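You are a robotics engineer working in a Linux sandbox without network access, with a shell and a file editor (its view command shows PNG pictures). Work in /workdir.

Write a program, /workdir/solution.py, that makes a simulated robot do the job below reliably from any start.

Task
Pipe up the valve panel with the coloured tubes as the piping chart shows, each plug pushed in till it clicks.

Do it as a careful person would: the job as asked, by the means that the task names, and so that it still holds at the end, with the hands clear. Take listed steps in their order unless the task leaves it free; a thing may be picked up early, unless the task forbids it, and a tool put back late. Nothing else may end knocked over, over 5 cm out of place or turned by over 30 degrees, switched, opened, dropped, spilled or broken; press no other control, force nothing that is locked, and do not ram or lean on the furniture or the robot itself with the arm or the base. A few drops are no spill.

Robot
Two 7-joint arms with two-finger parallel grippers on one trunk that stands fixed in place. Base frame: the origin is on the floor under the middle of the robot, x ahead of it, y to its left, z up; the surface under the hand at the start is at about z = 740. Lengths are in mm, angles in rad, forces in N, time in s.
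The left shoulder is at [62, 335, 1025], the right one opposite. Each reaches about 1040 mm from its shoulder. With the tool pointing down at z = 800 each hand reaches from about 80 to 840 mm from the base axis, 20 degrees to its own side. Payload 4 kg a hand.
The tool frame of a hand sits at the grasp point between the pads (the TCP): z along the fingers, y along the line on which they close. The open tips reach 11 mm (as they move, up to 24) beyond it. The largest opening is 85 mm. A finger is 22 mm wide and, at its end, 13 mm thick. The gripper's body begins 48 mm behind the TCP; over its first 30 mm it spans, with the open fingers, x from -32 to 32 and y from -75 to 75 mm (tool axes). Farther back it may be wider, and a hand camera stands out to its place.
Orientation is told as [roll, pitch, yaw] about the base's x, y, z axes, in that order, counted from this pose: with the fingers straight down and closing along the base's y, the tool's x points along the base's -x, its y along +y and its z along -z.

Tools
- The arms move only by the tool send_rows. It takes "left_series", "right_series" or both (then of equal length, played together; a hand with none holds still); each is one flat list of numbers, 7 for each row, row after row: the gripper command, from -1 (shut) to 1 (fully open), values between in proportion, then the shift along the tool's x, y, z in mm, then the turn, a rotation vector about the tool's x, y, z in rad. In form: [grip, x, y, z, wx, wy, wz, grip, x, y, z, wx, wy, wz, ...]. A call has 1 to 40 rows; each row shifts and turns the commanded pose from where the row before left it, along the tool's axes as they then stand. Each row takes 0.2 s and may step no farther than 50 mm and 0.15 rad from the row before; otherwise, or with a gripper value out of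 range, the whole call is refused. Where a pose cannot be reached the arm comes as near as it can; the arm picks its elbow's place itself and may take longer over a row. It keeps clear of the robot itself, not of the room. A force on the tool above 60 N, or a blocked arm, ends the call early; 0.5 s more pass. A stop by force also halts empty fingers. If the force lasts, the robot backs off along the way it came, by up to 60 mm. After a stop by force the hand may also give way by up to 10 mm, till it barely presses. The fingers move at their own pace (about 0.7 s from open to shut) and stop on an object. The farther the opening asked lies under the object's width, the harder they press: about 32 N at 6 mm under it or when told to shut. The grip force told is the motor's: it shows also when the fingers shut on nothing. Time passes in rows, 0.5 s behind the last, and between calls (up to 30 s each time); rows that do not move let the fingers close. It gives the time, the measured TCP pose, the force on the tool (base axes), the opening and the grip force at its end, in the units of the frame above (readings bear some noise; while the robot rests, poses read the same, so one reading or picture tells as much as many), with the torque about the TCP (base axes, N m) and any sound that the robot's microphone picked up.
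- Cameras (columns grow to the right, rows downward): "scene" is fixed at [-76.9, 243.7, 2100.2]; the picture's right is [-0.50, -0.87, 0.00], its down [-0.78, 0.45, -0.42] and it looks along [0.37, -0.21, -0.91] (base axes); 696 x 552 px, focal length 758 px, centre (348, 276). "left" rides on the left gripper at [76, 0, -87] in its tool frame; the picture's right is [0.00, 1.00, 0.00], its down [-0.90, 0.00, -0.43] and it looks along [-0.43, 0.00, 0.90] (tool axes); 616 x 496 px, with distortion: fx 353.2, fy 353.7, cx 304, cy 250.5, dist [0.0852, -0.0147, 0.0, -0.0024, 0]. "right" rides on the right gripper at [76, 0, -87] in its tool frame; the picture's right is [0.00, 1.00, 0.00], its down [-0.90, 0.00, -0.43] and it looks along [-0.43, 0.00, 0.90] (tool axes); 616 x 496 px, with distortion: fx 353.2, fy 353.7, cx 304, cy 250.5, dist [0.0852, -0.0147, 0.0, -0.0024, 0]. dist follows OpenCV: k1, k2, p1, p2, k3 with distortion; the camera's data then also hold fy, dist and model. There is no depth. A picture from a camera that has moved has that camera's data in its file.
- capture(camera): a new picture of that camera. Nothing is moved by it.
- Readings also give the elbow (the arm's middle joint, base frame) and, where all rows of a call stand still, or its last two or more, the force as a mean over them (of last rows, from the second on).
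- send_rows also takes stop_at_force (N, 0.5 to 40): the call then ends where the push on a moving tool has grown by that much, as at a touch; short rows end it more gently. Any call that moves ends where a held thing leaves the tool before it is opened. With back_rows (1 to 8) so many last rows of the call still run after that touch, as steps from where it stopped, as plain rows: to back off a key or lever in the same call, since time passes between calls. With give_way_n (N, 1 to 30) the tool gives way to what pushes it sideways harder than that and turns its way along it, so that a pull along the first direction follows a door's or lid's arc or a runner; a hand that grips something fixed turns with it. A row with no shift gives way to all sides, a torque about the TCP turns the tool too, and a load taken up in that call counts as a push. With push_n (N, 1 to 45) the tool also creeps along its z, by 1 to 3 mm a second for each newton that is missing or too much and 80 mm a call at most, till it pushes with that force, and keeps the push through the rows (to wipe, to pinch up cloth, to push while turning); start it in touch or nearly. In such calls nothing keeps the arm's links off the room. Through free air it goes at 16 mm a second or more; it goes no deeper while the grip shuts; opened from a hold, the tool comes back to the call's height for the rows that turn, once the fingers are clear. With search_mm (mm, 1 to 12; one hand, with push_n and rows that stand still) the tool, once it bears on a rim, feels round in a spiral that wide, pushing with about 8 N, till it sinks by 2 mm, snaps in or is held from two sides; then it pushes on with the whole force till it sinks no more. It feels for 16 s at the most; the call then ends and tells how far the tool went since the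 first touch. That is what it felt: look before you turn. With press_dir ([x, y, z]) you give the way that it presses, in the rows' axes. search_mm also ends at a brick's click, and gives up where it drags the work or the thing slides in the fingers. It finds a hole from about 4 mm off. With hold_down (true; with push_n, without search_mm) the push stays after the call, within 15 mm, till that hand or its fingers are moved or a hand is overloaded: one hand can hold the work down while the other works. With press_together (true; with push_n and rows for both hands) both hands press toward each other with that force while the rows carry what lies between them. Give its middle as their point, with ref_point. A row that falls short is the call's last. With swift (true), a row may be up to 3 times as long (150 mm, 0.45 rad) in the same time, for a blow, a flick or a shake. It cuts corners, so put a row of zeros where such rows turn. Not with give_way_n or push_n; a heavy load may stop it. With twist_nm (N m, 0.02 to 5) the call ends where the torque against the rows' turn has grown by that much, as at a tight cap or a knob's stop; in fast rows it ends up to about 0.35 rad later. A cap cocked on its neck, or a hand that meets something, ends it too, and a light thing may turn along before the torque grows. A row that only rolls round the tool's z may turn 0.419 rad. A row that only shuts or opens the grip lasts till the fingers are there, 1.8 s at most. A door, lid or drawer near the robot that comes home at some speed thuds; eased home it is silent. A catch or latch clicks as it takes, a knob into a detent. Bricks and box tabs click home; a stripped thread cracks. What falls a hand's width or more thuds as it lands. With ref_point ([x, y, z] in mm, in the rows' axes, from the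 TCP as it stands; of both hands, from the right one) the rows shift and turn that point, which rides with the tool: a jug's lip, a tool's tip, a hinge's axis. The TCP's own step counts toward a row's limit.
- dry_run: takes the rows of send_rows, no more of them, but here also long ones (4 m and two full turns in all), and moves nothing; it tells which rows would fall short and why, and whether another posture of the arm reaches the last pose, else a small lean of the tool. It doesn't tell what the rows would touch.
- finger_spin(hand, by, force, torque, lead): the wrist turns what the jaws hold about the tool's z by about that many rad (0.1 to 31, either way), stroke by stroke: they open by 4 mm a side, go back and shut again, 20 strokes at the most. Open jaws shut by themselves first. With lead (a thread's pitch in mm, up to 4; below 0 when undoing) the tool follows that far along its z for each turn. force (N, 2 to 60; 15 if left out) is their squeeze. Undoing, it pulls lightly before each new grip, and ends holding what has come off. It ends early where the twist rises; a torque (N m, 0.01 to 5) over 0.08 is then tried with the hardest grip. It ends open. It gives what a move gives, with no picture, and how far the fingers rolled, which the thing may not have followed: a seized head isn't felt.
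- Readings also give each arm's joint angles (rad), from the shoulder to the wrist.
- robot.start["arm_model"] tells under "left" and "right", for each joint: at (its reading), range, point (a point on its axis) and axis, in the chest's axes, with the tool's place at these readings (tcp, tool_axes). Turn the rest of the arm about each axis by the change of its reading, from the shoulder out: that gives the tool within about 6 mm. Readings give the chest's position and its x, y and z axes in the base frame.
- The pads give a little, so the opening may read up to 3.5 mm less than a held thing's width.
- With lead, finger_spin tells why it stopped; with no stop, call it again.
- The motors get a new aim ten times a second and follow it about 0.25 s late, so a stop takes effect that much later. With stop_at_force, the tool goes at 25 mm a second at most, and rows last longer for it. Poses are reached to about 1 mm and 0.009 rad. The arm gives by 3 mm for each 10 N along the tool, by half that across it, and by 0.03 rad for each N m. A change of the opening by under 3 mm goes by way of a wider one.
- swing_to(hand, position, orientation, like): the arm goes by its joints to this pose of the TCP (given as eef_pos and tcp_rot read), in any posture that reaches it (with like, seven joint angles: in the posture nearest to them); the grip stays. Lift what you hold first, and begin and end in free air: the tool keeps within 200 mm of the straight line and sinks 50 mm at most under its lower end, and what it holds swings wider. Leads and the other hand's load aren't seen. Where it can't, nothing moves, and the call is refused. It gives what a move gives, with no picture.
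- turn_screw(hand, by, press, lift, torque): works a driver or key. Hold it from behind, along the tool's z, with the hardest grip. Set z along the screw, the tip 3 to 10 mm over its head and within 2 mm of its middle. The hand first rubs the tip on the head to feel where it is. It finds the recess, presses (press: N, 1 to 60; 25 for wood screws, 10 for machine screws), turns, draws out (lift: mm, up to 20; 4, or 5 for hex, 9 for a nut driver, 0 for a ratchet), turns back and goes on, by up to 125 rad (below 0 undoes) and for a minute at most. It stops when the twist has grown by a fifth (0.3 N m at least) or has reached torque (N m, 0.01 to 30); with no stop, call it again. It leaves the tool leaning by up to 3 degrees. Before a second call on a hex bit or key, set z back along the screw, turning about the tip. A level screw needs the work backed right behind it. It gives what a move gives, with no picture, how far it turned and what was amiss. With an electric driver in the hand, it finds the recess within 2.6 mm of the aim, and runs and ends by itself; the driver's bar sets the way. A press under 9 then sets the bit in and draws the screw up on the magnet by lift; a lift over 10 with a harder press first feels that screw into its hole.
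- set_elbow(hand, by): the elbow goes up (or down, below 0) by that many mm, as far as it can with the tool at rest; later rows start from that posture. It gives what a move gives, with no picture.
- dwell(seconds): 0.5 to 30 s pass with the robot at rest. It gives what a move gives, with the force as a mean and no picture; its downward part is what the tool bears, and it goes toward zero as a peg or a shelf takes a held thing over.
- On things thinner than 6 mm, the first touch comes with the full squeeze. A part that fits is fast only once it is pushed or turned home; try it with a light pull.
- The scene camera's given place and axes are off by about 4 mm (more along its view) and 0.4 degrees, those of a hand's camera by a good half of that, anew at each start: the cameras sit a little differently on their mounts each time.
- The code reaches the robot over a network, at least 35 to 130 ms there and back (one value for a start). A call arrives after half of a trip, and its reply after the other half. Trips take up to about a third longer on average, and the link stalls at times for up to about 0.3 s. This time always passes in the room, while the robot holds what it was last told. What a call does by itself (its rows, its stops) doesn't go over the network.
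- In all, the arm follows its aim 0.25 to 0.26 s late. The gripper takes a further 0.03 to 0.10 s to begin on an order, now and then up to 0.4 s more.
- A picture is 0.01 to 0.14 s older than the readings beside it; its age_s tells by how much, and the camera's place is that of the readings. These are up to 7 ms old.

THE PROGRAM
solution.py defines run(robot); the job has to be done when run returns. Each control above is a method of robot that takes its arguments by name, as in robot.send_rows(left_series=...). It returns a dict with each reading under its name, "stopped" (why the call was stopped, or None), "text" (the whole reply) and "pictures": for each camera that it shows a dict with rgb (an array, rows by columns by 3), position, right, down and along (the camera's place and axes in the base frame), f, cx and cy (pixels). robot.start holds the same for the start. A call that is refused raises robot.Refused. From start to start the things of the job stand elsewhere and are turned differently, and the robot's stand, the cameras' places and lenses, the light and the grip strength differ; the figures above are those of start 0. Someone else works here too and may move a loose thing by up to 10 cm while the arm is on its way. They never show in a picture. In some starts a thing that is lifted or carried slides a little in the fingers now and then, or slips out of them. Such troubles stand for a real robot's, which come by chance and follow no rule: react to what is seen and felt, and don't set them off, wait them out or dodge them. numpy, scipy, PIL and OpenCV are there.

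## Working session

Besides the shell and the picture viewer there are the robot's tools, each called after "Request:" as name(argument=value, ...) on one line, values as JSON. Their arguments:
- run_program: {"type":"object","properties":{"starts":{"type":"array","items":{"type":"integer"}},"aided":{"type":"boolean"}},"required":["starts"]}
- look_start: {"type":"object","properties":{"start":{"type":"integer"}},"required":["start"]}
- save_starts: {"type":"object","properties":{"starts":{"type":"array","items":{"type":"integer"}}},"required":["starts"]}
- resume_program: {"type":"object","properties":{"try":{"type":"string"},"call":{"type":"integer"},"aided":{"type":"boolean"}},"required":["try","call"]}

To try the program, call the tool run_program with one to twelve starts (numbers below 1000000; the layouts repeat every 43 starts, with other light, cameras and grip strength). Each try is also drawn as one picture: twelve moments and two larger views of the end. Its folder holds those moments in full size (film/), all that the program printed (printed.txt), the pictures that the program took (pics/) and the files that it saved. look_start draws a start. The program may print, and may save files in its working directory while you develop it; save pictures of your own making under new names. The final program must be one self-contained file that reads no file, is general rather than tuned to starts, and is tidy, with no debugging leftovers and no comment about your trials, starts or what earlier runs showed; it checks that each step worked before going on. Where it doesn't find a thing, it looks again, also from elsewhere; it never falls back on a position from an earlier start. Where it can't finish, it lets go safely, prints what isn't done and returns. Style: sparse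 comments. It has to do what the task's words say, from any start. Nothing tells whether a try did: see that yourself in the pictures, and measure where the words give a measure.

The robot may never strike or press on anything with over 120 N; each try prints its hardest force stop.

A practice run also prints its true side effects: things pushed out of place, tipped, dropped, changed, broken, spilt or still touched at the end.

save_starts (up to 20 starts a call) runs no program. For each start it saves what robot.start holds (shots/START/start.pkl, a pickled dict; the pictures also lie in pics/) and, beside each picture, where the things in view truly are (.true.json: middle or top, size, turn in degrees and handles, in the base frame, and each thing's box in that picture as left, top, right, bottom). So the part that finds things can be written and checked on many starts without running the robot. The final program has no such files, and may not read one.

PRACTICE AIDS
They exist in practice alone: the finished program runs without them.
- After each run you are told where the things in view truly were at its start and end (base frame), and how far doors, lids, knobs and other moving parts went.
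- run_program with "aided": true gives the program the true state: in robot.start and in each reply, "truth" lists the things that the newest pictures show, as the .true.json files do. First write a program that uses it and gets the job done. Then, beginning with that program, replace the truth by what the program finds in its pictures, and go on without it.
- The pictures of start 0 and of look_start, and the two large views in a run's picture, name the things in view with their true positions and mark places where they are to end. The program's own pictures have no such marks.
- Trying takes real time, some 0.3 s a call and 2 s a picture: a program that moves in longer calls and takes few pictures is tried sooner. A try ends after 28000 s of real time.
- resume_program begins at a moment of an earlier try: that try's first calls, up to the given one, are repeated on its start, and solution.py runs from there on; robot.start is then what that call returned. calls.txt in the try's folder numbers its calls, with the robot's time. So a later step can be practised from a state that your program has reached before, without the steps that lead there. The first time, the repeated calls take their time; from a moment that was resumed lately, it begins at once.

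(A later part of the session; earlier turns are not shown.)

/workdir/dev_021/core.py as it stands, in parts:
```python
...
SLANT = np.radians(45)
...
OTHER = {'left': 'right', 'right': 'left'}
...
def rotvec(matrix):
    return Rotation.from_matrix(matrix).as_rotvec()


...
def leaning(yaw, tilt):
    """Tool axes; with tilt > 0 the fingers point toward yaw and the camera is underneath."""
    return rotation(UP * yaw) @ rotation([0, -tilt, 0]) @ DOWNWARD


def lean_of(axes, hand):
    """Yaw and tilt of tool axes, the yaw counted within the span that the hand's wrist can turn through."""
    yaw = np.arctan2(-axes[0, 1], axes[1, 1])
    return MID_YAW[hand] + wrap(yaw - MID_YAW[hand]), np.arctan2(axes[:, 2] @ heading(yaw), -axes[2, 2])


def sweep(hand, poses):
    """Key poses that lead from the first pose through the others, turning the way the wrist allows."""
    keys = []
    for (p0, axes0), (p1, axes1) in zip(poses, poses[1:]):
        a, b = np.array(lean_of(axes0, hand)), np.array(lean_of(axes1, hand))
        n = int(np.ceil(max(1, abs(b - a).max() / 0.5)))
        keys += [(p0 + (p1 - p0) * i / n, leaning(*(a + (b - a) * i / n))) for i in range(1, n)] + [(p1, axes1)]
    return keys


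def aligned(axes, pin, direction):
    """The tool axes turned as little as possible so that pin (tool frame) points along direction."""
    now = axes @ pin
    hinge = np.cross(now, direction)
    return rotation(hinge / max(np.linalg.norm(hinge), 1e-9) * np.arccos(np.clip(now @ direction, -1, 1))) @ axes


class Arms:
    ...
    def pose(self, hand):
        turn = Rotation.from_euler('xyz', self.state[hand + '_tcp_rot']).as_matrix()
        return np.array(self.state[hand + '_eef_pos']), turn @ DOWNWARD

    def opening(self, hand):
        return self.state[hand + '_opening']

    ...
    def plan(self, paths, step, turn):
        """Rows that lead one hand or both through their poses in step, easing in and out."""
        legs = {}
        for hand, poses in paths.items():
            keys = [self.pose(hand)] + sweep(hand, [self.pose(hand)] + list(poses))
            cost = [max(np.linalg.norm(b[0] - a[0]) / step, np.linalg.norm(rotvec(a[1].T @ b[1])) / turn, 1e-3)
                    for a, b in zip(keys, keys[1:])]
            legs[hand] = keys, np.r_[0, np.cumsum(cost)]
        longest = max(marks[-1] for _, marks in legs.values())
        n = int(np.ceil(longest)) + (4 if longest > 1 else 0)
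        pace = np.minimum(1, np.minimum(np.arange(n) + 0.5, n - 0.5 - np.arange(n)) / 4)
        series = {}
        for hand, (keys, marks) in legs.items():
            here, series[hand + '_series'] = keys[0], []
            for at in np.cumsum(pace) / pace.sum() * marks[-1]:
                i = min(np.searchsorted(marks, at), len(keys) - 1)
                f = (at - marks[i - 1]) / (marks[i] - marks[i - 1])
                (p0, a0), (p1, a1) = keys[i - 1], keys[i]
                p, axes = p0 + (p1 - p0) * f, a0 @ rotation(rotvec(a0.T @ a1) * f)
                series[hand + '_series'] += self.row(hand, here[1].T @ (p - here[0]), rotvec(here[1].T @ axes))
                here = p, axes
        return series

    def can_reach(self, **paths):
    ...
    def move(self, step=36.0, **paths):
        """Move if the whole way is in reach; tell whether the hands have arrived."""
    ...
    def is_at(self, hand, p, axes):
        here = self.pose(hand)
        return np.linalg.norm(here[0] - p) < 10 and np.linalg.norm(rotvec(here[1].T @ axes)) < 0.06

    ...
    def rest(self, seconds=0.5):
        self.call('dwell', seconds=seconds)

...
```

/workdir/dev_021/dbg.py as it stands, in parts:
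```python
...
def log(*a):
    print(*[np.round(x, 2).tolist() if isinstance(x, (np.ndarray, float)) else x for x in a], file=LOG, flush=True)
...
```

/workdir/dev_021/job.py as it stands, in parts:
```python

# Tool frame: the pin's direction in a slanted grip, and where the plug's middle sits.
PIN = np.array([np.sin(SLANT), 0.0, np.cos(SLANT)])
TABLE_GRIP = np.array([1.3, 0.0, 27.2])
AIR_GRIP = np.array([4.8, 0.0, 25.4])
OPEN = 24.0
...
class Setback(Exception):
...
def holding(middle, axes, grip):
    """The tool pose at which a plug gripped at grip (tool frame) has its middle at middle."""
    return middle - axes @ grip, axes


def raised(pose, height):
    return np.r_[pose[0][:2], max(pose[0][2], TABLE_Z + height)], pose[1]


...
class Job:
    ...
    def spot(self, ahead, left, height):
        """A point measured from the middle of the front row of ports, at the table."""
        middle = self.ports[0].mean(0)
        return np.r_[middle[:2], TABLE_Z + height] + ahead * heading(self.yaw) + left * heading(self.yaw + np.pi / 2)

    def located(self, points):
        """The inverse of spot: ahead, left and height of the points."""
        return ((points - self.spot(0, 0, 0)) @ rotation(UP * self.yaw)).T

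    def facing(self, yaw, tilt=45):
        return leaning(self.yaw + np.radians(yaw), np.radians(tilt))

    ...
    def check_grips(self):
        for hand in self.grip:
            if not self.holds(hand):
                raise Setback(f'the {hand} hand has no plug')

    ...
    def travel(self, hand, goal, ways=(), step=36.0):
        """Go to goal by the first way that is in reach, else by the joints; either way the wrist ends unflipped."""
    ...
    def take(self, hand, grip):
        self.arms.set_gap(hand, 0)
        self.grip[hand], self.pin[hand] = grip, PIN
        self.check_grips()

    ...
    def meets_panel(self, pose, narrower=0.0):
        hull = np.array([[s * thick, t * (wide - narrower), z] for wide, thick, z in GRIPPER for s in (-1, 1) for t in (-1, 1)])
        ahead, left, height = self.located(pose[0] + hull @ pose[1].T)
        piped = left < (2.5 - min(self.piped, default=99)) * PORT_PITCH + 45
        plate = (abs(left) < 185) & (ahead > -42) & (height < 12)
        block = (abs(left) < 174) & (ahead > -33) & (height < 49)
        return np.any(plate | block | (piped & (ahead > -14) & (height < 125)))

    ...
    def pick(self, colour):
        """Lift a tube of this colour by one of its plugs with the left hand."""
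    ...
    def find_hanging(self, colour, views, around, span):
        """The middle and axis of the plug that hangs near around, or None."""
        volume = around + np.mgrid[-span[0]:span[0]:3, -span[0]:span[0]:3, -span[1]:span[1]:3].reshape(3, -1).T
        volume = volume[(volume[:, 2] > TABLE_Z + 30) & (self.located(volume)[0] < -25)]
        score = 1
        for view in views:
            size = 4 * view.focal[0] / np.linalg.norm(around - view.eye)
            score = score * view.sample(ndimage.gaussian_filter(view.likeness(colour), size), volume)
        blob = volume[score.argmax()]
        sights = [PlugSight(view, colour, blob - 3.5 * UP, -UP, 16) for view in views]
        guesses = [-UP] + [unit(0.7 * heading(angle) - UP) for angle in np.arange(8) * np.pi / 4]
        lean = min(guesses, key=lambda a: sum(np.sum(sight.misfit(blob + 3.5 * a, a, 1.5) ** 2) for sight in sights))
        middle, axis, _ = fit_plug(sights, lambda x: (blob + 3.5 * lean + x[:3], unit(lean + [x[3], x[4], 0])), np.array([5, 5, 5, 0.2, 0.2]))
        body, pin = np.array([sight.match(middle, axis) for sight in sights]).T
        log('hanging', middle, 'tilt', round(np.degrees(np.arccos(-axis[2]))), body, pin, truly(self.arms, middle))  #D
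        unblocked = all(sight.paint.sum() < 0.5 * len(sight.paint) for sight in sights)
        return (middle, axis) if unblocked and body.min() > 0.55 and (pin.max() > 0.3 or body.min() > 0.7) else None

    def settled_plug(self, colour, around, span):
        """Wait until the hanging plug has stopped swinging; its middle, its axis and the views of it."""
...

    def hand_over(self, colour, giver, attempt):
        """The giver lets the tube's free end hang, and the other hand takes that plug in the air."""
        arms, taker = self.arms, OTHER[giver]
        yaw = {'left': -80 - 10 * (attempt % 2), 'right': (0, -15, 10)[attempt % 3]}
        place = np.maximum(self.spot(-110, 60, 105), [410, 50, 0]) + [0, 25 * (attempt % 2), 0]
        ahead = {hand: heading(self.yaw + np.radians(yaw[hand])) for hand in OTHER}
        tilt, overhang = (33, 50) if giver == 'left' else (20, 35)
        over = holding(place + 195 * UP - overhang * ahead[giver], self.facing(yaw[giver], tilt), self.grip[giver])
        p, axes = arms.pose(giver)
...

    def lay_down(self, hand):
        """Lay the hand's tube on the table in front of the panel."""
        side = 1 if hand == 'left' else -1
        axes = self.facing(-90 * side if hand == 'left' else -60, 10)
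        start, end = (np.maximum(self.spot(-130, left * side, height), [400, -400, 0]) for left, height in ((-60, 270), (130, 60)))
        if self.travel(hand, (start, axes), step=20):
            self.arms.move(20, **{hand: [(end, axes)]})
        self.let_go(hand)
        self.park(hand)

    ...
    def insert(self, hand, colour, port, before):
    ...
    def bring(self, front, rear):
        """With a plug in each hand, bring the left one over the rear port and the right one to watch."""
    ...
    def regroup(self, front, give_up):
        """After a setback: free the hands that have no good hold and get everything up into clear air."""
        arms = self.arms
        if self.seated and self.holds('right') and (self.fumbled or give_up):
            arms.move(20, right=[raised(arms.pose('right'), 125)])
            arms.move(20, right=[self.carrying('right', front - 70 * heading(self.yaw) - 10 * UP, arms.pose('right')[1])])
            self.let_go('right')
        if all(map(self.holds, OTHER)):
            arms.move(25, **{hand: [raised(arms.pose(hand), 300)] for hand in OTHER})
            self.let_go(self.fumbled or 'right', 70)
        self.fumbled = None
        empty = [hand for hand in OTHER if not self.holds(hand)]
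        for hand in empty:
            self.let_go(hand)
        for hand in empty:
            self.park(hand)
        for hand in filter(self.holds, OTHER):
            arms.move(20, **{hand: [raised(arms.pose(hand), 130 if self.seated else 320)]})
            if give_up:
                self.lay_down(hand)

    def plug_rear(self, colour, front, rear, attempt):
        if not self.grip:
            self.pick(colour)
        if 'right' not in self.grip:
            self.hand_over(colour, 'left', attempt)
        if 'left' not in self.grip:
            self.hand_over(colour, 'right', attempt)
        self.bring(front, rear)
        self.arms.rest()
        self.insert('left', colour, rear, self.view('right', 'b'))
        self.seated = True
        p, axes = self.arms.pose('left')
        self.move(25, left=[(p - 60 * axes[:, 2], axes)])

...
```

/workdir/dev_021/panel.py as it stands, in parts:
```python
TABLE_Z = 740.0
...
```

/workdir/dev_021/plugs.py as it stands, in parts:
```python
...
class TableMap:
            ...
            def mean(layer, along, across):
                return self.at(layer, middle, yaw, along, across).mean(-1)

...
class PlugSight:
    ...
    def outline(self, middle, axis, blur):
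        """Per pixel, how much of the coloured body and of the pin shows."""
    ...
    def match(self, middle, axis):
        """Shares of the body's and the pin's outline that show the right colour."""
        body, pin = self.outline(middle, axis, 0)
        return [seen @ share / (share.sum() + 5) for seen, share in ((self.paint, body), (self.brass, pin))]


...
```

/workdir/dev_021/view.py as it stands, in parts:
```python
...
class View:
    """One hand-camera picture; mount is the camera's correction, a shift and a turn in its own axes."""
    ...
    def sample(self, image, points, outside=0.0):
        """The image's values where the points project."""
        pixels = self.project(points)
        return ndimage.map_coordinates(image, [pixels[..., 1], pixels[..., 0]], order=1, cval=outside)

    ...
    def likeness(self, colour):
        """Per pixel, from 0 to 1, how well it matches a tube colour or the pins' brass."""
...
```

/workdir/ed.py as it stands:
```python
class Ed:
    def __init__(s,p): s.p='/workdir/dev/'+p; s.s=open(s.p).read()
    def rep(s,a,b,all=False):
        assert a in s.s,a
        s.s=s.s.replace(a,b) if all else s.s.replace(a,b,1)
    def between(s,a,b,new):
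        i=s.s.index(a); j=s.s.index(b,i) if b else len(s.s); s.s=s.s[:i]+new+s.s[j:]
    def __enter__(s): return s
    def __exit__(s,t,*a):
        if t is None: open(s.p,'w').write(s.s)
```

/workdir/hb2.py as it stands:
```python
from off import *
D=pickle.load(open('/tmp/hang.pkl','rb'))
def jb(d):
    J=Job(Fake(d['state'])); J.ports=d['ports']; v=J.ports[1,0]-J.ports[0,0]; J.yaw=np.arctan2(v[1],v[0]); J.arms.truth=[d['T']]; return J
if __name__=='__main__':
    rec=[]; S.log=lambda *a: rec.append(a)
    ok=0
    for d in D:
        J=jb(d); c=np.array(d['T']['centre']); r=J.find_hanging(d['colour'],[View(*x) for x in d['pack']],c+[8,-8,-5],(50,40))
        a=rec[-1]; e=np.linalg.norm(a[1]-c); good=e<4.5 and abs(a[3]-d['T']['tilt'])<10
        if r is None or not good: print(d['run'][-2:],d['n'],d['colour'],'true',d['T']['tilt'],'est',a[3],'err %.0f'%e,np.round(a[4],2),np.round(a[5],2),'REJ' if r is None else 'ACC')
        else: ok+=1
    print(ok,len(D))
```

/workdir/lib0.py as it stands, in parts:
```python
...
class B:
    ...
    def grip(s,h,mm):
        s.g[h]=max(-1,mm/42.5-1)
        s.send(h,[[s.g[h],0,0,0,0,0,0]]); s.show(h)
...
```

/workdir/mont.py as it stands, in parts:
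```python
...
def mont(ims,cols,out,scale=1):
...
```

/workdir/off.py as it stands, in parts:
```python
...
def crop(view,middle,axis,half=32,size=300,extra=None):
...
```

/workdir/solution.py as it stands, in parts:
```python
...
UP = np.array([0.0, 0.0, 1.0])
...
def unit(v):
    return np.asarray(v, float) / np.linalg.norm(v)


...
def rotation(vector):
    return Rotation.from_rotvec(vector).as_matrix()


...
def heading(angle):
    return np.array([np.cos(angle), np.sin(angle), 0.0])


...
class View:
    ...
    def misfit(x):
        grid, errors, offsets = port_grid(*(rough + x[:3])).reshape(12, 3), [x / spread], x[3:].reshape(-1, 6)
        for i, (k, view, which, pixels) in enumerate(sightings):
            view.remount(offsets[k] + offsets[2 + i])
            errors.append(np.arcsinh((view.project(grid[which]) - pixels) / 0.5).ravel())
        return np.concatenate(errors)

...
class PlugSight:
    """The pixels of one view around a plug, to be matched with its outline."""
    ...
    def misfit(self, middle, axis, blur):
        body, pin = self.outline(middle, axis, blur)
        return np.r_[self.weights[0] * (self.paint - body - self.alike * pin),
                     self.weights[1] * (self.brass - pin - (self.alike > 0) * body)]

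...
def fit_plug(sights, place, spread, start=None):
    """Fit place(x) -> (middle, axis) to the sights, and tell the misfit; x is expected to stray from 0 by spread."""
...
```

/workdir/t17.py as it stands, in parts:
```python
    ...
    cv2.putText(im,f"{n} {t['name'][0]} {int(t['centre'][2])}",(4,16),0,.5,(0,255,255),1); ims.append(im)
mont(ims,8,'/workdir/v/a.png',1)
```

```bash
cd /workdir; cp solution.py fallback_022.py; cat > /tmp/e.py <<'EOF'
import sys; sys.path.insert(0,'/workdir')
from ed import Ed
with Ed('job.py') as e:
    e.between("        sights = [PlugSight(view, colour, blob - 3.5 * UP","        body, pin = np.array([sight.match",
'''        sights = [PlugSight(view, colour, blob, np.zeros(3), 21) for view in views]
        guesses = [-UP] + [rotation(heading(angle) * tilt) @ -UP for tilt in (0.6, 1.2) for angle in np.arange(8) * np.pi / 4]
        lean = min(guesses, key=lambda a: sum(np.sum(sight.misfit(blob + 3.5 * a, a, 1.5) ** 2) for sight in sights))
        middle, axis, _ = fit_plug(sights, lambda x: (blob + 3.5 * lean + x[:3], unit(lean + x[3:])), np.repeat([5, 0.2], 3))
''')
EOF
python3 /tmp/e.py; sh build.sh; ls /tmp/hang.pkl; time python3 hb2.py
```

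```text
/tmp/hang.pkl
15 c324 blue true 53 est 76 err 4 [0.64 0.74] [0.   0.39] ACC
15 c326 blue true 53 est 76 err 5 [0.65 0.75] [0.   0.39] ACC
15 c640 yellow true 65 est 99 err 5 [0.93 0.4 ] [0.58 0.  ] REJ
16 c098 blue true 45 est 51 err 1 [0.78 0.45] [0.48 0.  ] REJ
16 c109 blue true 45 est 71 err 5 [0.78 0.41] [0.29 0.  ] REJ
16 c122 blue true 45 est 48 err 2 [0.81 0.46] [0.5 0. ] REJ
16 c124 blue true 45 est 84 err 4 [0.74 0.11] [0.16 0.  ] REJ
16 c137 blue true 48 est 49 err 2 [0.77 0.7 ] [0.17 0.  ] REJ
16 c152 blue true 48 est 60 err 3 [0.73 0.59] [0.   0.33] ACC
16 c154 blue true 50 est 61 err 3 [0.73 0.63] [0.   0.19] REJ
16 c160 blue true 48 est 61 err 2 [0.71 0.64] [0.   0.34] ACC
16 c196 blue true 79 est 78 err 2 [0.87 0.2 ] [0.59 0.  ] REJ
16 c209 blue true 79 est 67 err 4 [0.86 0.25] [0.01 0.  ] REJ
16 c222 blue true 79 est 80 err 18 [0.6  0.06] [0. 0.] REJ
16 c235 blue true 79 est 75 err 3 [0.86 0.17] [0. 0.] REJ
16 c289 blue true 74 est 76 err 1 [0.86 0.5 ] [0.68 0.78] REJ
16 c306 blue true 74 est 79 err 2 [0.85 0.55] [0.69 0.65] REJ
17 c040 red true 6 est 25 err 4 [0.7  0.88] [0.   0.36] ACC
17 c059 red true 33 est 48 err 8 [0.74 0.73] [0.   0.09] ACC
17 c162 blue true 63 est 61 err 23 [0.89 0.37] [0.4 0. ] REJ
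17 c194 blue true 63 est 64 err 1 [0.8 0.5] [0.4  0.01] REJ
17 c207 blue true 63 est 69 err 1 [0.75 0.17] [0.25 0.  ] REJ
17 c261 yellow true 43 est 77 err 15 [0.66 0.43] [0. 0.] REJ
17 c274 yellow true 42 est 31 err 12 [0.76 0.48] [0.89 0.17] REJ
17 c287 yellow true 42 est 24 err 11 [0.75 0.52] [0.83 0.13] REJ
t5 c057 blue true 1 est 27 err 3 [0.66 0.84] [0.   0.51] ACC
t5 c079 blue true 2 est 74 err 7 [0.52 0.28] [0. 0.] REJ
t5 c090 blue true 2 est 25 err 3 [0.65 0.84] [0.   0.52] ACC
t5 c110 yellow true 1 est 44 err 2 [0.66 0.66] [0.   0.67] ACC
t5 c141 yellow true 1 est 48 err 3 [0.65 0.62] [0.   0.64] ACC
69 99
real	1m5.661s
user	2m4.098s
sys	0m1.551s
```

```bash
cd /workdir; cat > hb3.py <<'EOF'
from hb2 import *
rec=[]; S.log=lambda *a: rec.append(a)
fits=[]; _f=S.fit_plug
def f(*a,**k):
    r=_f(*a,**k); fits.append(r); return r
S.fit_plug=f
ims=[]
for d in D:
    if d['run'][-2:]+d['n'] not in sys.argv[1:]: continue
    J=jb(d); c=np.array(d['T']['centre']); V=[View(*x) for x in d['pack']]
    r=J.find_hanging(d['colour'],V,c+[8,-8,-5],(50,40)); m,ax=min(fits[-1:],key=lambda r:r[2])[:2]
    for v in V:
        im=crop(v,m,ax,half=45,size=260,extra=[c]); cv2.putText(im,f"{d['run'][-2:]}{d['n']} {d['T']['tilt']} d{np.linalg.norm(v.eye-c):.0f}",(3,14),0,.5,(0,255,255),1); ims.append(im)
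mont(ims,6,'/workdir/v/a.png',1.0)
EOF
python3 hb3.py 15c324 15c640 16c098 16c109 16c124 16c152 16c196 16c222 16c289 17c040 17c162 17c207 17c261 17c274 t5c110
```

```text
(no output)
```

View /workdir/v/a.png

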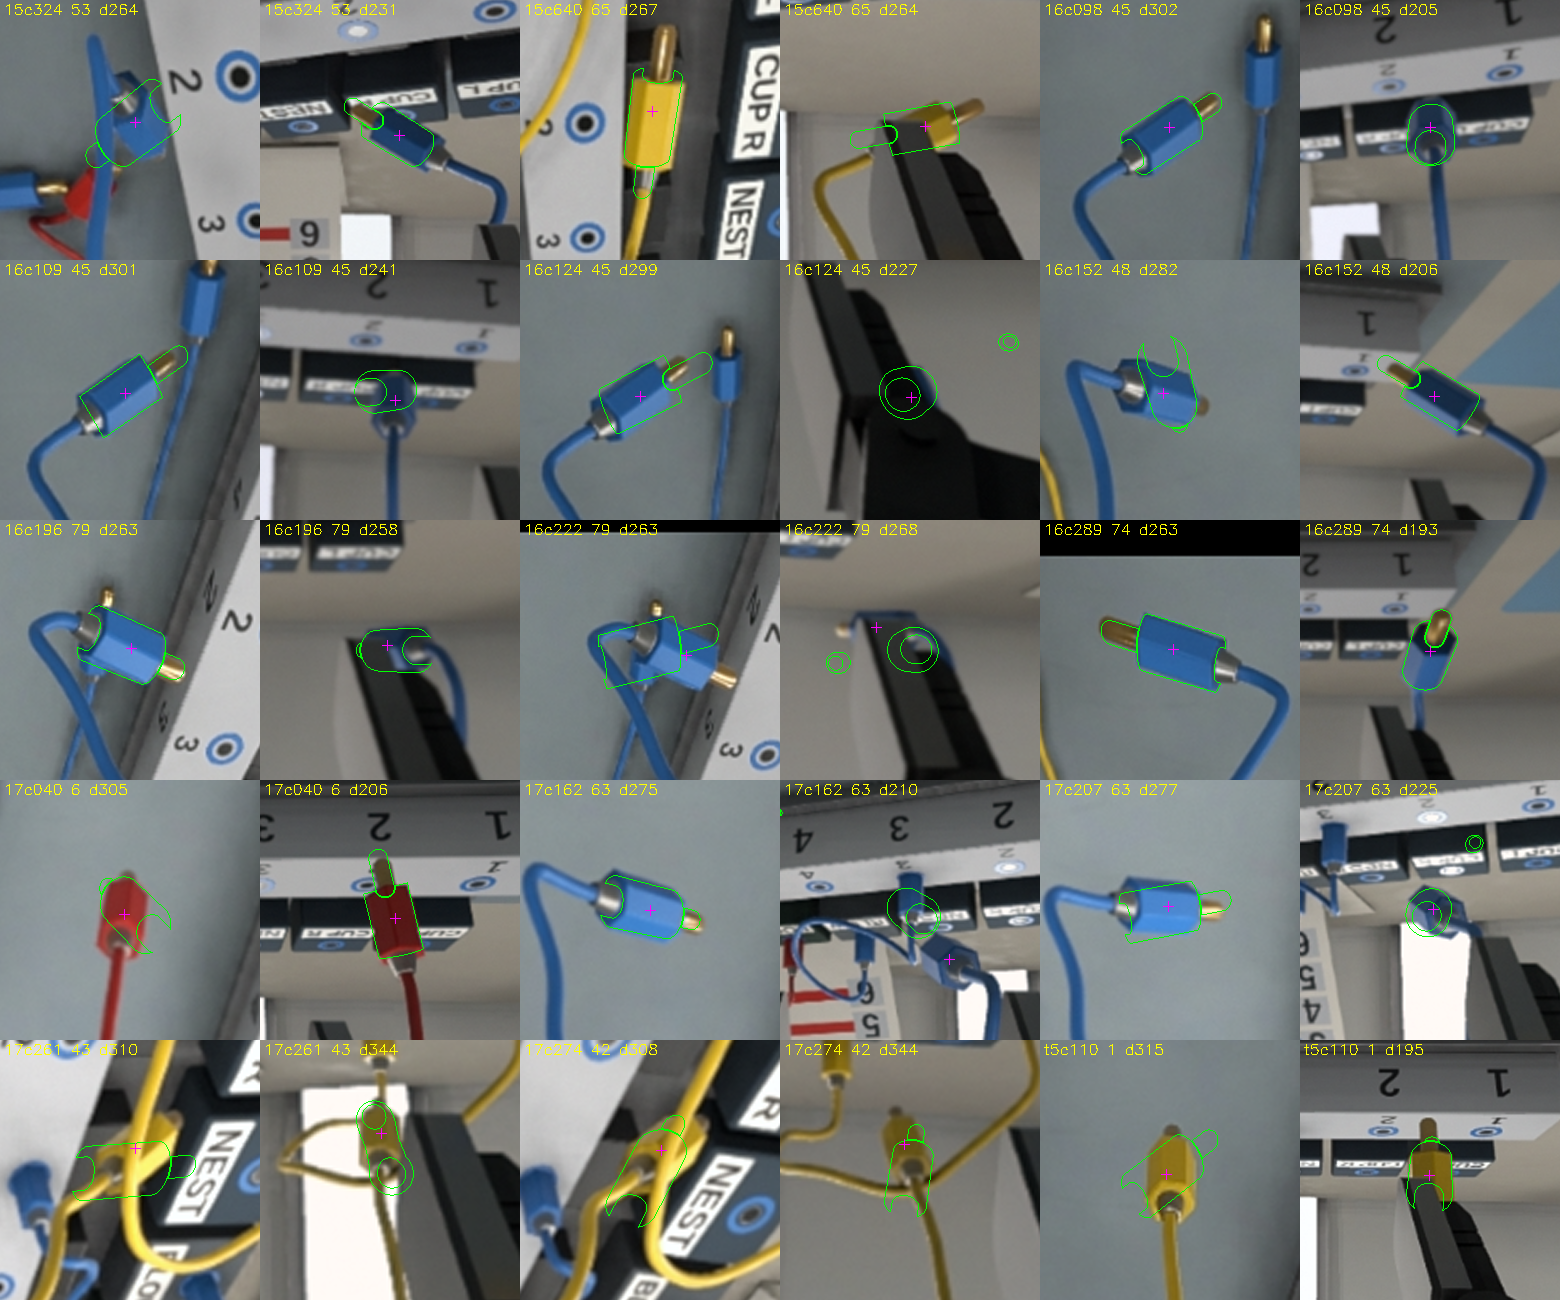

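```bash
cd /workdir; cat > hb4.py <<'EOF'
from hb2 import *
import multiprocessing as mp, itertools
def fmask(pose, middle, gap):
    def hidden(eye, rays):
        origin, d = (eye - pose[0]) @ pose[1], rays @ pose[1] + 1e-9
        hit = np.zeros(len(rays), bool)
        for side in (-1, 1):
            a, b = (([-12, gap/2 * side, -60] - origin) / d, ([12, (gap/2+16) * side, 24.5] - origin) / d)
            enter, leave = np.minimum(a, b).max(1), np.maximum(a, b).min(1)
            hit |= (enter < leave) & (enter < rays @ (middle - eye) + 3)
        return hit
    return hidden
def one(arg):
    d,(amp,mask,nstart,pixw)=arg
    class PS(PlugSight):
        def misfit(s, middle, axis, blur):
            body, pin = s.outline(middle, axis, blur)
            out=[]
            for seen,model,low in ((s.paint, body + s.alike*pin,amp[0]),(s.brass, pin+(s.alike>0)*body,amp[1])):
                a=np.clip(seen@model/(model@model+1e-6),low,1)
                out.append((seen-a*model)*(s.pixel/0.7 if pixw else 1))
            return np.concatenate(out)
    J=jb(d); c=np.array(d['T']['centre']); views=[View(*x) for x in d['pack']]; colour=d['colour']
    around,span=c+[8,-8,-5],(50,40)
    volume = around + np.mgrid[-span[0]:span[0]:3, -span[0]:span[0]:3, -span[1]:span[1]:3].reshape(3, -1).T
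    volume = volume[(volume[:, 2] > TABLE_Z + 30) & (J.located(volume)[0] < -25)]
    score = 1
    for view in views:
        size = 4 * view.focal[0] / np.linalg.norm(around - view.eye)
        score = score * view.sample(ndimage.gaussian_filter(view.likeness(colour), size), volume)
    blob = volume[score.argmax()]
    sights = [PS(view, colour, blob, np.zeros(3), 21, fmask(J.arms.pose(h),blob,J.arms.opening(h)) if mask else None) for view,h in zip(views,OTHER)]
    guesses = [-UP] + [rotation(heading(angle) * tilt) @ -UP for tilt in (0.6, 1.2) for angle in np.arange(8) * np.pi / 4]
    guesses.sort(key=lambda a: sum(np.sum(sight.misfit(blob + 3.5 * a, a, 1.5) ** 2) for sight in sights))
    middle, axis, _ = min((fit_plug(sights, lambda x: (blob + 3.5 * lean + x[:3], unit(lean + x[3:])), np.repeat([5, 0.2], 3)) for lean in guesses[:nstart]),key=lambda f:f[2])
    body, pin = np.array([sight.match(middle, axis) for sight in sights]).T
    return np.linalg.norm(middle-c), np.degrees(np.arccos(-axis[2])), body, pin
if __name__=='__main__':
    cv2.setNumThreads(1)
    with mp.Pool(4) as P:
      for cfg in eval(sys.argv[1]):
        R=P.map(one,[(d,cfg) for d in D])
        bad=[(d['run'][-2:]+d['n'],d['T']['tilt'],round(r[1]),round(r[0])) for d,r in zip(D,R) if r[0]>4.5 or abs(r[1]-d['T']['tilt'])>10]
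        print(cfg,len(bad),'med tilt err %.1f'%np.median([abs(r[1]-d['T']['tilt']) for d,r in zip(D,R)]),bad,flush=True)
EOF
nproc; time OMP_NUM_THREADS=1 python3 hb4.py "[((1,1),0,1,0),((1,1),1,1,0),((.5,0),1,1,0),((.5,0),1,3,0),((.5,0),1,3,1),((.3,.3),1,3,1)]"
```

```text
2
((1, 1), 0, 1, 0) 21 med tilt err 0.8 [('15c324', 53, 76, 4), ('15c326', 53, 76, 5), ('15c640', 65, 99, 5), ('16c109', 45, 71, 5), ('16c124', 45, 84, 4), ('16c152', 48, 60, 3), ('16c154', 50, 61, 3), ('16c160', 48, 61, 2), ('16c209', 79, 67, 4), ('16c222', 79, 80, 18), ('17c040', 6, 25, 4), ('17c059', 33, 48, 8), ('17c162', 63, 61, 23), ('17c261', 43, 77, 10), ('17c274', 42, 31, 12), ('17c287', 42, 24, 11), ('t5c057', 1, 27, 3), ('t5c079', 2, 74, 7), ('t5c090', 2, 25, 3), ('t5c110', 1, 44, 2), ('t5c141', 1, 48, 3)]
((1, 1), 1, 1, 0) 20 med tilt err 1.0 [('15c324', 53, 76, 4), ('15c326', 53, 76, 5), ('15c640', 65, 111, 7), ('16c109', 45, 71, 5), ('16c124', 45, 65, 5), ('16c152', 48, 60, 3), ('16c154', 50, 61, 3), ('16c160', 48, 61, 2), ('16c209', 79, 99, 44), ('16c222', 79, 32, 34), ('17c040', 6, 25, 4), ('17c059', 33, 48, 8), ('17c162', 63, 61, 23), ('17c261', 43, 77, 46), ('17c274', 42, 31, 12), ('17c287', 42, 24, 11), ('t5c057', 1, 28, 3), ('t5c079', 2, 49, 7), ('t5c110', 1, 64, 3), ('14c041', 1, 73, 4)]
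((0.5, 0), 1, 1, 0) 33 med tilt err 1.1 [('15c316', 53, 73, 3), ('15c324', 53, 81, 4), ('15c326', 53, 81, 5), ('15c640', 65, 111, 7), ('16c079', 30, 72, 2), ('16c096', 45, 73, 3), ('16c098', 45, 68, 4), ('16c109', 45, 75, 6), ('16c122', 45, 72, 3), ('16c124', 45, 72, 8), ('16c137', 48, 89, 6), ('16c152', 48, 63, 3), ('16c154', 50, 62, 3), ('16c156', 48, 61, 4), ('16c160', 48, 64, 2), ('16c196', 79, 75, 6), ('16c209', 79, 78, 5), ('16c222', 79, 124, 33), ('16c235', 79, 96, 40), ('17c040', 6, 25, 4), ('17c055', 33, 46, 7), ('17c059', 33, 78, 6), ('17c162', 63, 61, 26), ('17c194', 63, 84, 5), ('17c261', 43, 89, 48), ('17c274', 42, 31, 12), ('17c287', 42, 24, 11), ('t5c057', 1, 29, 3), ('t5c079', 2, 61, 3), ('t5c090', 2, 28, 2), ('t5c110', 1, 176, 5), ('t5c141', 1, 68, 4), ('14c086', 2, 35, 3)]
((0.5, 0), 1, 3, 0) 13 med tilt err 0.7 [('15c324', 53, 81, 4), ('15c640', 65, 54, 18), ('16c124', 45, 72, 8), ('16c156', 48, 61, 4), ('16c209', 79, 97, 46), ('16c222', 79, 33, 42), ('17c040', 6, 25, 4), ('17c059', 33, 78, 6), ('17c162', 63, 76, 31), ('17c261', 43, 57, 14), ('17c274', 42, 31, 12), ('17c287', 42, 24, 11), ('t5c079', 2, 99, 3)]
((0.5, 0), 1, 3, 1) 16 med tilt err 0.9 [('15c324', 53, 83, 4), ('15c640', 65, 54, 18), ('15c653', 65, 51, 5), ('16c098', 45, 70, 4), ('16c124', 45, 109, 15), ('16c156', 48, 62, 4), ('16c209', 79, 98, 48), ('16c222', 79, 34, 41), ('17c059', 33, 81, 6), ('17c162', 63, 62, 23), ('17c261', 43, 27, 11), ('17c274', 42, 31, 12), ('17c287', 42, 24, 11), ('t5c079', 2, 103, 3), ('t5c110', 1, 123, 6), ('t5c123', 1, 178, 8)]
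((0.3, 0.3), 1, 3, 1) 16 med tilt err 0.9 [('15c324', 53, 82, 4), ('15c640', 65, 53, 18), ('15c653', 65, 51, 5), ('16c098', 45, 70, 4), ('16c124', 45, 71, 7), ('16c156', 48, 62, 4), ('16c209', 79, 98, 48), ('16c222', 79, 67, 22), ('17c059', 33, 80, 6), ('17c162', 63, 62, 23), ('17c261', 43, 27, 11), ('17c274', 42, 31, 12), ('17c287', 42, 24, 11), ('t5c079', 2, 107, 4), ('t5c110', 1, 123, 8), ('t5c123', 1, 178, 8)]
real	4m39.680s
user	9m3.439s
sys	0m3.464s
```

```bash
cd /workdir; python3 - <<'EOF'
s=open('hb4.py').read()
s=s.replace("d,(amp,mask,nstart,pixw)=arg","d,(amp,mask,nstart,pixw,slack)=arg")
s=s.replace("""    middle, axis, _ = min((fit_plug(sights, lambda x: (blob + 3.5 * lean + x[:3], unit(lean + x[3:])), np.repeat([5, 0.2], 3)) for lean in guesses[:nstart]),key=lambda f:f[2])
    body, pin = np.array([sight.match(middle, axis) for sight in sights]).T""",
"""    skew=unit(np.cross(views[0].eye-blob,views[1].eye-blob))
    def fit(lean):
        spread=np.r_[np.repeat([5, 0.2], 3),slack]; x=np.zeros(7)
        place=lambda x: (blob + 3.5 * lean + x[:3], unit(lean + x[3:6]))
        for blur in (2.5, 1.2, 0.5):
            def f(x):
                m,a=place(x); return np.r_[sights[0].misfit(m+x[6]*skew,a,blur),sights[1].misfit(m,a,blur),x/spread]
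            r=optimize.least_squares(f,x,x_scale=spread,max_nfev=25,ftol=1e-4); x=r.x
        return (*place(x),r.cost,x[6])
    middle, axis, _, sk = min(map(fit,guesses[:nstart]),key=lambda f:f[2])
    body, pin = np.array([sight.match(middle+k*sk*skew, axis) for sight,k in zip(sights,(1,0))]).T""")
s=s.replace("body, pin\nif","body, pin, sk\nif").replace("mp.Pool(4)","mp.Pool(2)")
s=s.replace("round(r[1]),round(r[0]))","round(r[1]),round(r[0]),round(r[4]))").replace("r[0]>4.5","r[0]>6")
s=s.replace("print(cfg,len(bad)","pickle.dump(R,open('/tmp/R.pkl','wb')); print(cfg,len(bad),'skew',np.percentile([abs(r[4]) for r in R],[50,90]).round(1)")
open('hb4.py','w').write(s)
EOF
time OMP_NUM_THREADS=1 python3 hb4.py "[((1,1),1,1,0,2),((1,1),1,3,0,2),((.5,0),1,3,0,2),((.6,.4),1,3,0,2)]"
```

```text
((1, 1), 1, 1, 0, 2) 20 skew [0.7 2.4] med tilt err 0.9 [('15c324', 53, 78, 4, 1), ('15c326', 53, 77, 5, 0), ('15c640', 65, 111, 7, 0), ('16c109', 45, 69, 6, -3), ('16c124', 45, 65, 5, 0), ('16c152', 48, 59, 3, -2), ('16c154', 50, 61, 3, -3), ('16c160', 48, 60, 3, -2), ('16c209', 79, 98, 44, 1), ('16c222', 79, 32, 34, 1), ('17c040', 6, 25, 4, 1), ('17c059', 33, 45, 7, 1), ('17c162', 63, 66, 27, 7), ('17c261', 43, 69, 12, 3), ('17c274', 42, 81, 33, -13), ('17c287', 42, 25, 11, -1), ('t5c057', 1, 27, 3, 0), ('t5c079', 2, 37, 9, 6), ('t5c110', 1, 66, 3, 1), ('14c041', 1, 70, 6, -3)]
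((1, 1), 1, 3, 0, 2) 9 skew [0.7 2. ] med tilt err 0.7 [('15c640', 65, 63, 14, -3), ('15c653', 65, 50, 5, 1), ('16c124', 45, 44, 13, 0), ('16c222', 79, 32, 34, 1), ('17c162', 63, 66, 27, 7), ('17c261', 43, 30, 76, -1), ('17c274', 42, 31, 12, 0), ('17c287', 42, 25, 11, -1), ('t5c079', 2, 34, 7, 5)]
((0.5, 0), 1, 3, 0, 2) 14 skew [0.7 2.1] med tilt err 0.7 [('15c324', 53, 84, 4, 2), ('15c640', 65, 54, 18, 0), ('15c653', 65, 50, 5, 1), ('16c124', 45, 72, 10, 1), ('16c156', 48, 62, 4, -2), ('16c209', 79, 98, 46, 1), ('16c222', 79, 33, 42, 1), ('17c040', 6, 25, 4, 1), ('17c059', 33, 78, 6, 0), ('17c162', 63, 66, 27, 7), ('17c261', 43, 72, 44, -6), ('17c274', 42, 31, 12, 0), ('17c287', 42, 25, 11, -1), ('t5c079', 2, 100, 1, 2)]
((0.6, 0.4), 1, 3, 0, 2) 11 skew [0.7 1.9] med tilt err 0.7 [('15c640', 65, 53, 18, -2), ('15c653', 65, 50, 5, 1), ('16c124', 45, 71, 6, 1), ('16c209', 79, 98, 46, 1), ('16c222', 79, 48, 33, 1), ('17c059', 33, 77, 6, 0), ('17c162', 63, 65, 27, 7), ('17c261', 43, 59, 13, 1), ('17c274', 42, 31, 12, 0), ('17c287', 42, 25, 11, -1), ('t5c079', 2, 33, 6, 4)]
real	4m52.719s
user	9m16.080s
sys	0m1.832s
```

```bash
cd /workdir; sed -i 's/min(map(fit,guesses\[:nstart\])/min(map(fit,guesses[:nstart] if nstart>0 else [-UP]+[g for g in guesses if g[2]>-.99][:-nstart])/' hb4.py; time OMP_NUM_THREADS=1 python3 hb4.py "[((1,1),0,3,0,.01),((1,1),1,3,0,.01),((1,1),0,-3,0,.01),((1,1),1,6,0,.01)]"
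```

```text
((1, 1), 0, 3, 0, 0.01) 9 skew [0. 0.] med tilt err 0.8 [('16c124', 45, 83, 4, 0), ('16c222', 79, 81, 19, 0), ('17c162', 63, 61, 23, 0), ('17c261', 43, 77, 10, 0), ('17c274', 42, 31, 12, 0), ('17c287', 42, 24, 11, 0), ('t5c079', 2, 77, 6, 0), ('t5c110', 1, 43, 2, 0), ('t5c141', 1, 48, 3, 0)]
((1, 1), 1, 3, 0, 0.01) 9 skew [0. 0.] med tilt err 0.8 [('15c640', 65, 65, 9, 0), ('15c653', 65, 51, 5, 0), ('16c124', 45, 44, 13, 0), ('16c222', 79, 31, 23, 0), ('17c162', 63, 61, 23, 0), ('17c261', 43, 30, 76, 0), ('17c274', 42, 31, 12, 0), ('17c287', 42, 24, 11, 0), ('t5c079', 2, 31, 4, 0)]
((1, 1), 0, -3, 0, 0.01) 9 skew [0. 0.] med tilt err 0.8 [('16c124', 45, 83, 4, 0), ('16c222', 79, 81, 19, 0), ('17c162', 63, 61, 23, 0), ('17c261', 43, 27, 10, 0), ('17c274', 42, 31, 12, 0), ('17c287', 42, 24, 11, 0), ('t5c079', 2, 77, 6, 0), ('t5c110', 1, 43, 2, 0), ('t5c141', 1, 48, 3, 0)]
((1, 1), 1, 6, 0, 0.01) 9 skew [0. 0.] med tilt err 0.8 [('15c640', 65, 51, 14, 0), ('15c653', 65, 51, 5, 0), ('16c124', 45, 44, 13, 0), ('16c222', 79, 31, 23, 0), ('17c162', 63, 61, 23, 0), ('17c261', 43, 30, 76, 0), ('17c274', 42, 31, 12, 0), ('17c287', 42, 24, 11, 0), ('t5c079', 2, 31, 4, 0)]
real	7m35.114s
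user	14m31.402s
sys	0m1.499s
```

```bash
cd /workdir; cat > /tmp/e.py <<'EOF'
import sys; sys.path.insert(0,'/workdir')
from ed import Ed
with Ed('job.py') as e:
    e.between("        lean = min(guesses, key","        body, pin = np.array([sight.match",
'''        guesses.sort(key=lambda a: sum(np.sum(sight.misfit(blob + 3.5 * a, a, 1.5) ** 2) for sight in sights))
        fits = [fit_plug(sights, lambda x: (blob + 3.5 * lean + x[:3], unit(lean + x[3:])), np.repeat([5, 0.2], 3)) for lean in guesses[:3]]
        middle, axis, _ = min(fits, key=lambda fit: fit[2])
''')
EOF
python3 /tmp/e.py; sh build.sh; time OMP_NUM_THREADS=1 python3 hb2.py
```

```text
15 c640 yellow true 65 est 67 err 1 [0.95 0.37] [0.94 0.81] REJ
16 c098 blue true 45 est 51 err 1 [0.78 0.45] [0.48 0.  ] REJ
16 c109 blue true 45 est 48 err 1 [0.79 0.45] [0.48 0.  ] REJ
16 c122 blue true 45 est 48 err 2 [0.81 0.46] [0.5 0. ] REJ
16 c124 blue true 45 est 84 err 4 [0.74 0.11] [0.16 0.  ] REJ
16 c137 blue true 48 est 49 err 2 [0.77 0.7 ] [0.17 0.  ] REJ
16 c196 blue true 79 est 78 err 2 [0.87 0.2 ] [0.59 0.  ] REJ
16 c209 blue true 79 est 78 err 3 [0.88 0.22] [0.61 0.  ] REJ
16 c222 blue true 79 est 79 err 14 [0.61 0.01] [0. 0.] REJ
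16 c235 blue true 79 est 78 err 1 [0.89 0.12] [0.62 0.21] REJ
16 c289 blue true 74 est 76 err 1 [0.86 0.5 ] [0.68 0.78] REJ
16 c306 blue true 74 est 79 err 2 [0.85 0.55] [0.69 0.65] REJ
17 c162 blue true 63 est 61 err 23 [0.89 0.37] [0.4 0. ] REJ
17 c194 blue true 63 est 64 err 1 [0.8 0.5] [0.4  0.01] REJ
17 c207 blue true 63 est 67 err 1 [0.82 0.31] [0.49 0.  ] REJ
17 c261 yellow true 43 est 66 err 9 [0.65 0.56] [0.   0.02] REJ
17 c274 yellow true 42 est 31 err 12 [0.76 0.49] [0.9  0.16] REJ
17 c287 yellow true 42 est 24 err 11 [0.75 0.52] [0.83 0.13] REJ
t5 c079 blue true 2 est 77 err 6 [0.54 0.37] [0. 0.] REJ
t5 c110 yellow true 1 est 44 err 2 [0.66 0.66] [0.   0.67] ACC
t5 c141 yellow true 1 est 48 err 3 [0.65 0.62] [0.   0.64] ACC
78 99
real	2m3.813s
user	2m3.306s
sys	0m0.393s
```

```bash
cd /workdir; cat > /tmp/e.py <<'EOF'
import sys; sys.path.insert(0,'/workdir')
from ed import Ed
with Ed('core.py') as e:
    e.rep("""        n = int(np.ceil(max(1, abs(b - a).max() / 0.5)))
""","""        rolled = max(abs(axes0[2, 1]), abs(axes1[2, 1])) > 0.4
        n = 1 if rolled else int(np.ceil(max(1, abs(b - a).max() / 0.5)))
""")
    e.rep('''def aligned(axes''','''def angle_between(axes, others):
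    return np.linalg.norm(rotvec(axes.T @ others))


def aligned(axes''')
    e.rep("np.linalg.norm(rotvec(a[1].T @ b[1])) / turn","angle_between(a[1], b[1]) / turn")
    e.rep("np.linalg.norm(rotvec(here[1].T @ axes)) < 0.06","angle_between(here[1], axes) < 0.06")
with Ed('job.py') as e:
    e.rep("body.min() > 0.55 and (pin.max()","body.mean() > 0.55 and (pin.max()")
    e.rep('''PIN = np.array([np.sin(SLANT), 0.0, np.cos(SLANT)])
''','''PIN = np.array([np.sin(SLANT), 0.0, np.cos(SLANT)])
BEHIND = np.array([np.cos(SLANT), 0.0, -np.sin(SLANT)])
''')
    e.rep("# Tool frame: the pin's direction in a slanted grip, and where the plug's middle sits.",
          "# Tool frame, in a slanted grip: the pin's direction, the way square to it toward the wrist, and the plug's middle.")
    e.rep('''def raised(pose''','''def beside(middle, axes, behind, above=0, aside=0):
    """The tool pose that stops short of taking a hanging plug by these distances."""
    return holding(middle + axes @ (behind * BEHIND - above * PIN - [0, aside, 0]), axes, AIR_GRIP)


def raised(pose''')
    e.between("    def hand_over(self","    def lay_down(self",'''    def best_grasp(self, middle, axis, usual):
        """How far the right hand must turn from its usual axes to take a leaning plug, and those axes."""
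        options = [rotation(axis * angle) @ aligned(usual, PIN, axis) for angle in np.radians(np.arange(-120, 121, 15))]
        for axes in sorted(options, key=lambda axes: angle_between(usual, axes)):
            ahead, left, up = axes[:, 2] @ rotation(UP * self.yaw)
            path = [beside(middle, axes, 50, 15), beside(middle, axes, 0)]
            if (-0.86 < up < -0.4 and -1.1 < np.arctan2(left, ahead) < 0.8 and angle_between(usual, axes) < 2.1
                    and not self.meets_panel(path[1]) and self.arms.can_reach(right=path)):
                return angle_between(usual, axes), axes
        return np.inf, usual

    def best_turn(self, place, axis, usual):
        """How far to turn the left hand about the vertical so that the right one can take the hanging plug."""
        if axis[2] < -np.cos(0.4):
            return 0
        yaw = np.degrees(lean_of(self.arms.pose('left')[1], 'left')[0] - self.yaw)
        turns = [np.radians(turn) for turn in range(-125, 126, 25) if turn == 0 or -175 < yaw + turn < -45]
        twists = {turn: self.best_grasp(place, rotation(UP * turn) @ axis, usual)[0] for turn in turns}
        log('TURN tilt', round(np.degrees(np.arccos(-axis[2]))), 'az', round(np.degrees(np.arctan2(axis[1], axis[0]) - self.yaw)), 'yaw', round(yaw), {round(np.degrees(k)): round(v, 1) for k, v in twists.items()})  #D
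        return min(turns, key=lambda turn: min(twists[turn], 9) + 0.3 * (turn != 0) + 0.1 * abs(turn))

    def hold_out(self, pose):
        p, axes = self.arms.pose('left')
        top = raised((self.spot(-150, 0.4 * (p - self.spot(0, 0, 0))[1], 0), axes), 330)[0]
        turn = max(lean_of(axes, 'left')[0], -np.pi)
        if not self.travel('left', pose, [[(top, leaning(turn, lean))] for lean in (0, -0.3, 0.3) if p[2] < TABLE_Z + 280], 22):
            raise Setback('the tube cannot be held out')
        self.check_grips()

    def hand_over(self, colour, attempt):
        """The left hand lets the tube's free end hang, and the right hand takes that plug in the air."""
        arms = self.arms
        yaw, usual = -80 - 10 * (attempt % 2), self.facing((0, -15, 10)[attempt % 3])
        place = np.maximum(self.spot(-110, 60, 105), [410, 50, 0]) + [0, 25 * (attempt % 2), 0]
        over = holding(place + 195 * UP - 50 * heading(self.yaw + np.radians(yaw)), self.facing(yaw, 33), self.grip['left'])
        self.hold_out(over)
        arms.gap['right'] = 85
        self.move(right=[beside(place, usual, 90, 55, 15)])
        arms.rest(1)
        middle, axis = (self.find_hanging(colour, [self.view(hand, 'h') for hand in OTHER], place, (70, 70))
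                        or self.settled_plug(colour, place, (100, 100))[:2])
        for _ in range(3):
            turn = self.best_turn(place, axis, usual)
            if not turn and np.linalg.norm(middle - place) < 35:
                break
            p, axes = arms.pose('left')
            self.move(12, left=[(place + rotation(UP * turn) @ (p - middle), rotation(UP * turn) @ axes)])
            middle, axis, _ = self.settled_plug(colour, place, (50, 50))
        # A view from aside and one from the front together show which way the plug leans.
        self.move(right=[beside(middle, usual, 50, 48, 60)])
        middle, axis, views = self.settled_plug(colour, middle, (45, 20))
        axes = usual if axis[2] < -np.cos(0.12) else self.best_grasp(middle, axis, usual)[1]
        arms.gap['right'] = 44
        self.move(right=[beside(middle, axes, 50, 15)])
        arms.rest()
        middle, axis = (self.find_hanging(colour, views + [self.view('right', 'f')], middle, (12, 12))
                        or self.settled_plug(colour, middle, (40, 20))[:2])
        log('GRASP tilt', round(np.degrees(np.arccos(-axis[2]))), 'twist', round(np.degrees(angle_between(usual, axes))), 'off', round(np.degrees(np.arccos(min(1, axes @ PIN @ axis)))))  #D
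        if axes @ PIN @ axis < np.cos(0.12) and arms.can_reach(right=[beside(middle, aligned(axes, PIN, axis), 0)]):
            axes = aligned(axes, PIN, axis)
        self.move(15, right=[beside(middle, axes, 40), beside(middle, axes, 0)])
        self.take('right', AIR_GRIP)
        if max(angle_between(usual, axes), angle_between(over[1], arms.pose('left')[1])) > 0.5:
            self.move(25, left=[over], right=[beside(place, usual, 0, 30)])

''')
    e.between("        if not self.grip:\n            self.pick(colour)","        self.bring(front, rear)",'''        if 'left' not in self.grip:
            self.pick(colour)
        self.hand_over(colour, attempt)
''')
    e.rep("""            if give_up:
                self.lay_down(hand)""","""            if give_up or (hand == 'right' and not self.seated):
                self.lay_down(hand)""")
EOF
python3 /tmp/e.py; sh build.sh; grep -n "def regroup" -A24 dev/job.py
```

```text
555:    def regroup(self, front, give_up):
556-        """After a setback: free the hands that have no good hold and get everything up into clear air."""
557-        arms = self.arms
558-        if self.seated and self.holds('right') and (self.fumbled or give_up):
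559-            arms.move(20, right=[raised(arms.pose('right'), 125)])
560-            arms.move(20, right=[self.carrying('right', front - 70 * heading(self.yaw) - 10 * UP, arms.pose('right')[1])])
561-            self.let_go('right')
562-        if all(map(self.holds, OTHER)):
563-            arms.move(25, **{hand: [raised(arms.pose(hand), 300)] for hand in OTHER})
564-            self.let_go(self.fumbled or 'right', 70)
565-        self.fumbled = None
566-        empty = [hand for hand in OTHER if not self.holds(hand)]
567-        for hand in empty:
568-            self.let_go(hand)
569-        for hand in empty:
570-            self.park(hand)
571-        for hand in filter(self.holds, OTHER):
572-            arms.move(20, **{hand: [raised(arms.pose(hand), 130 if self.seated else 320)]})
573-            if give_up or (hand == 'right' and not self.seated):
574-                self.lay_down(hand)
575-
576-    def plug_rear(self, colour, front, rear, attempt):
577-        if 'left' not in self.grip:
578-            self.pick(colour)
579-        self.hand_over(colour, attempt)
```

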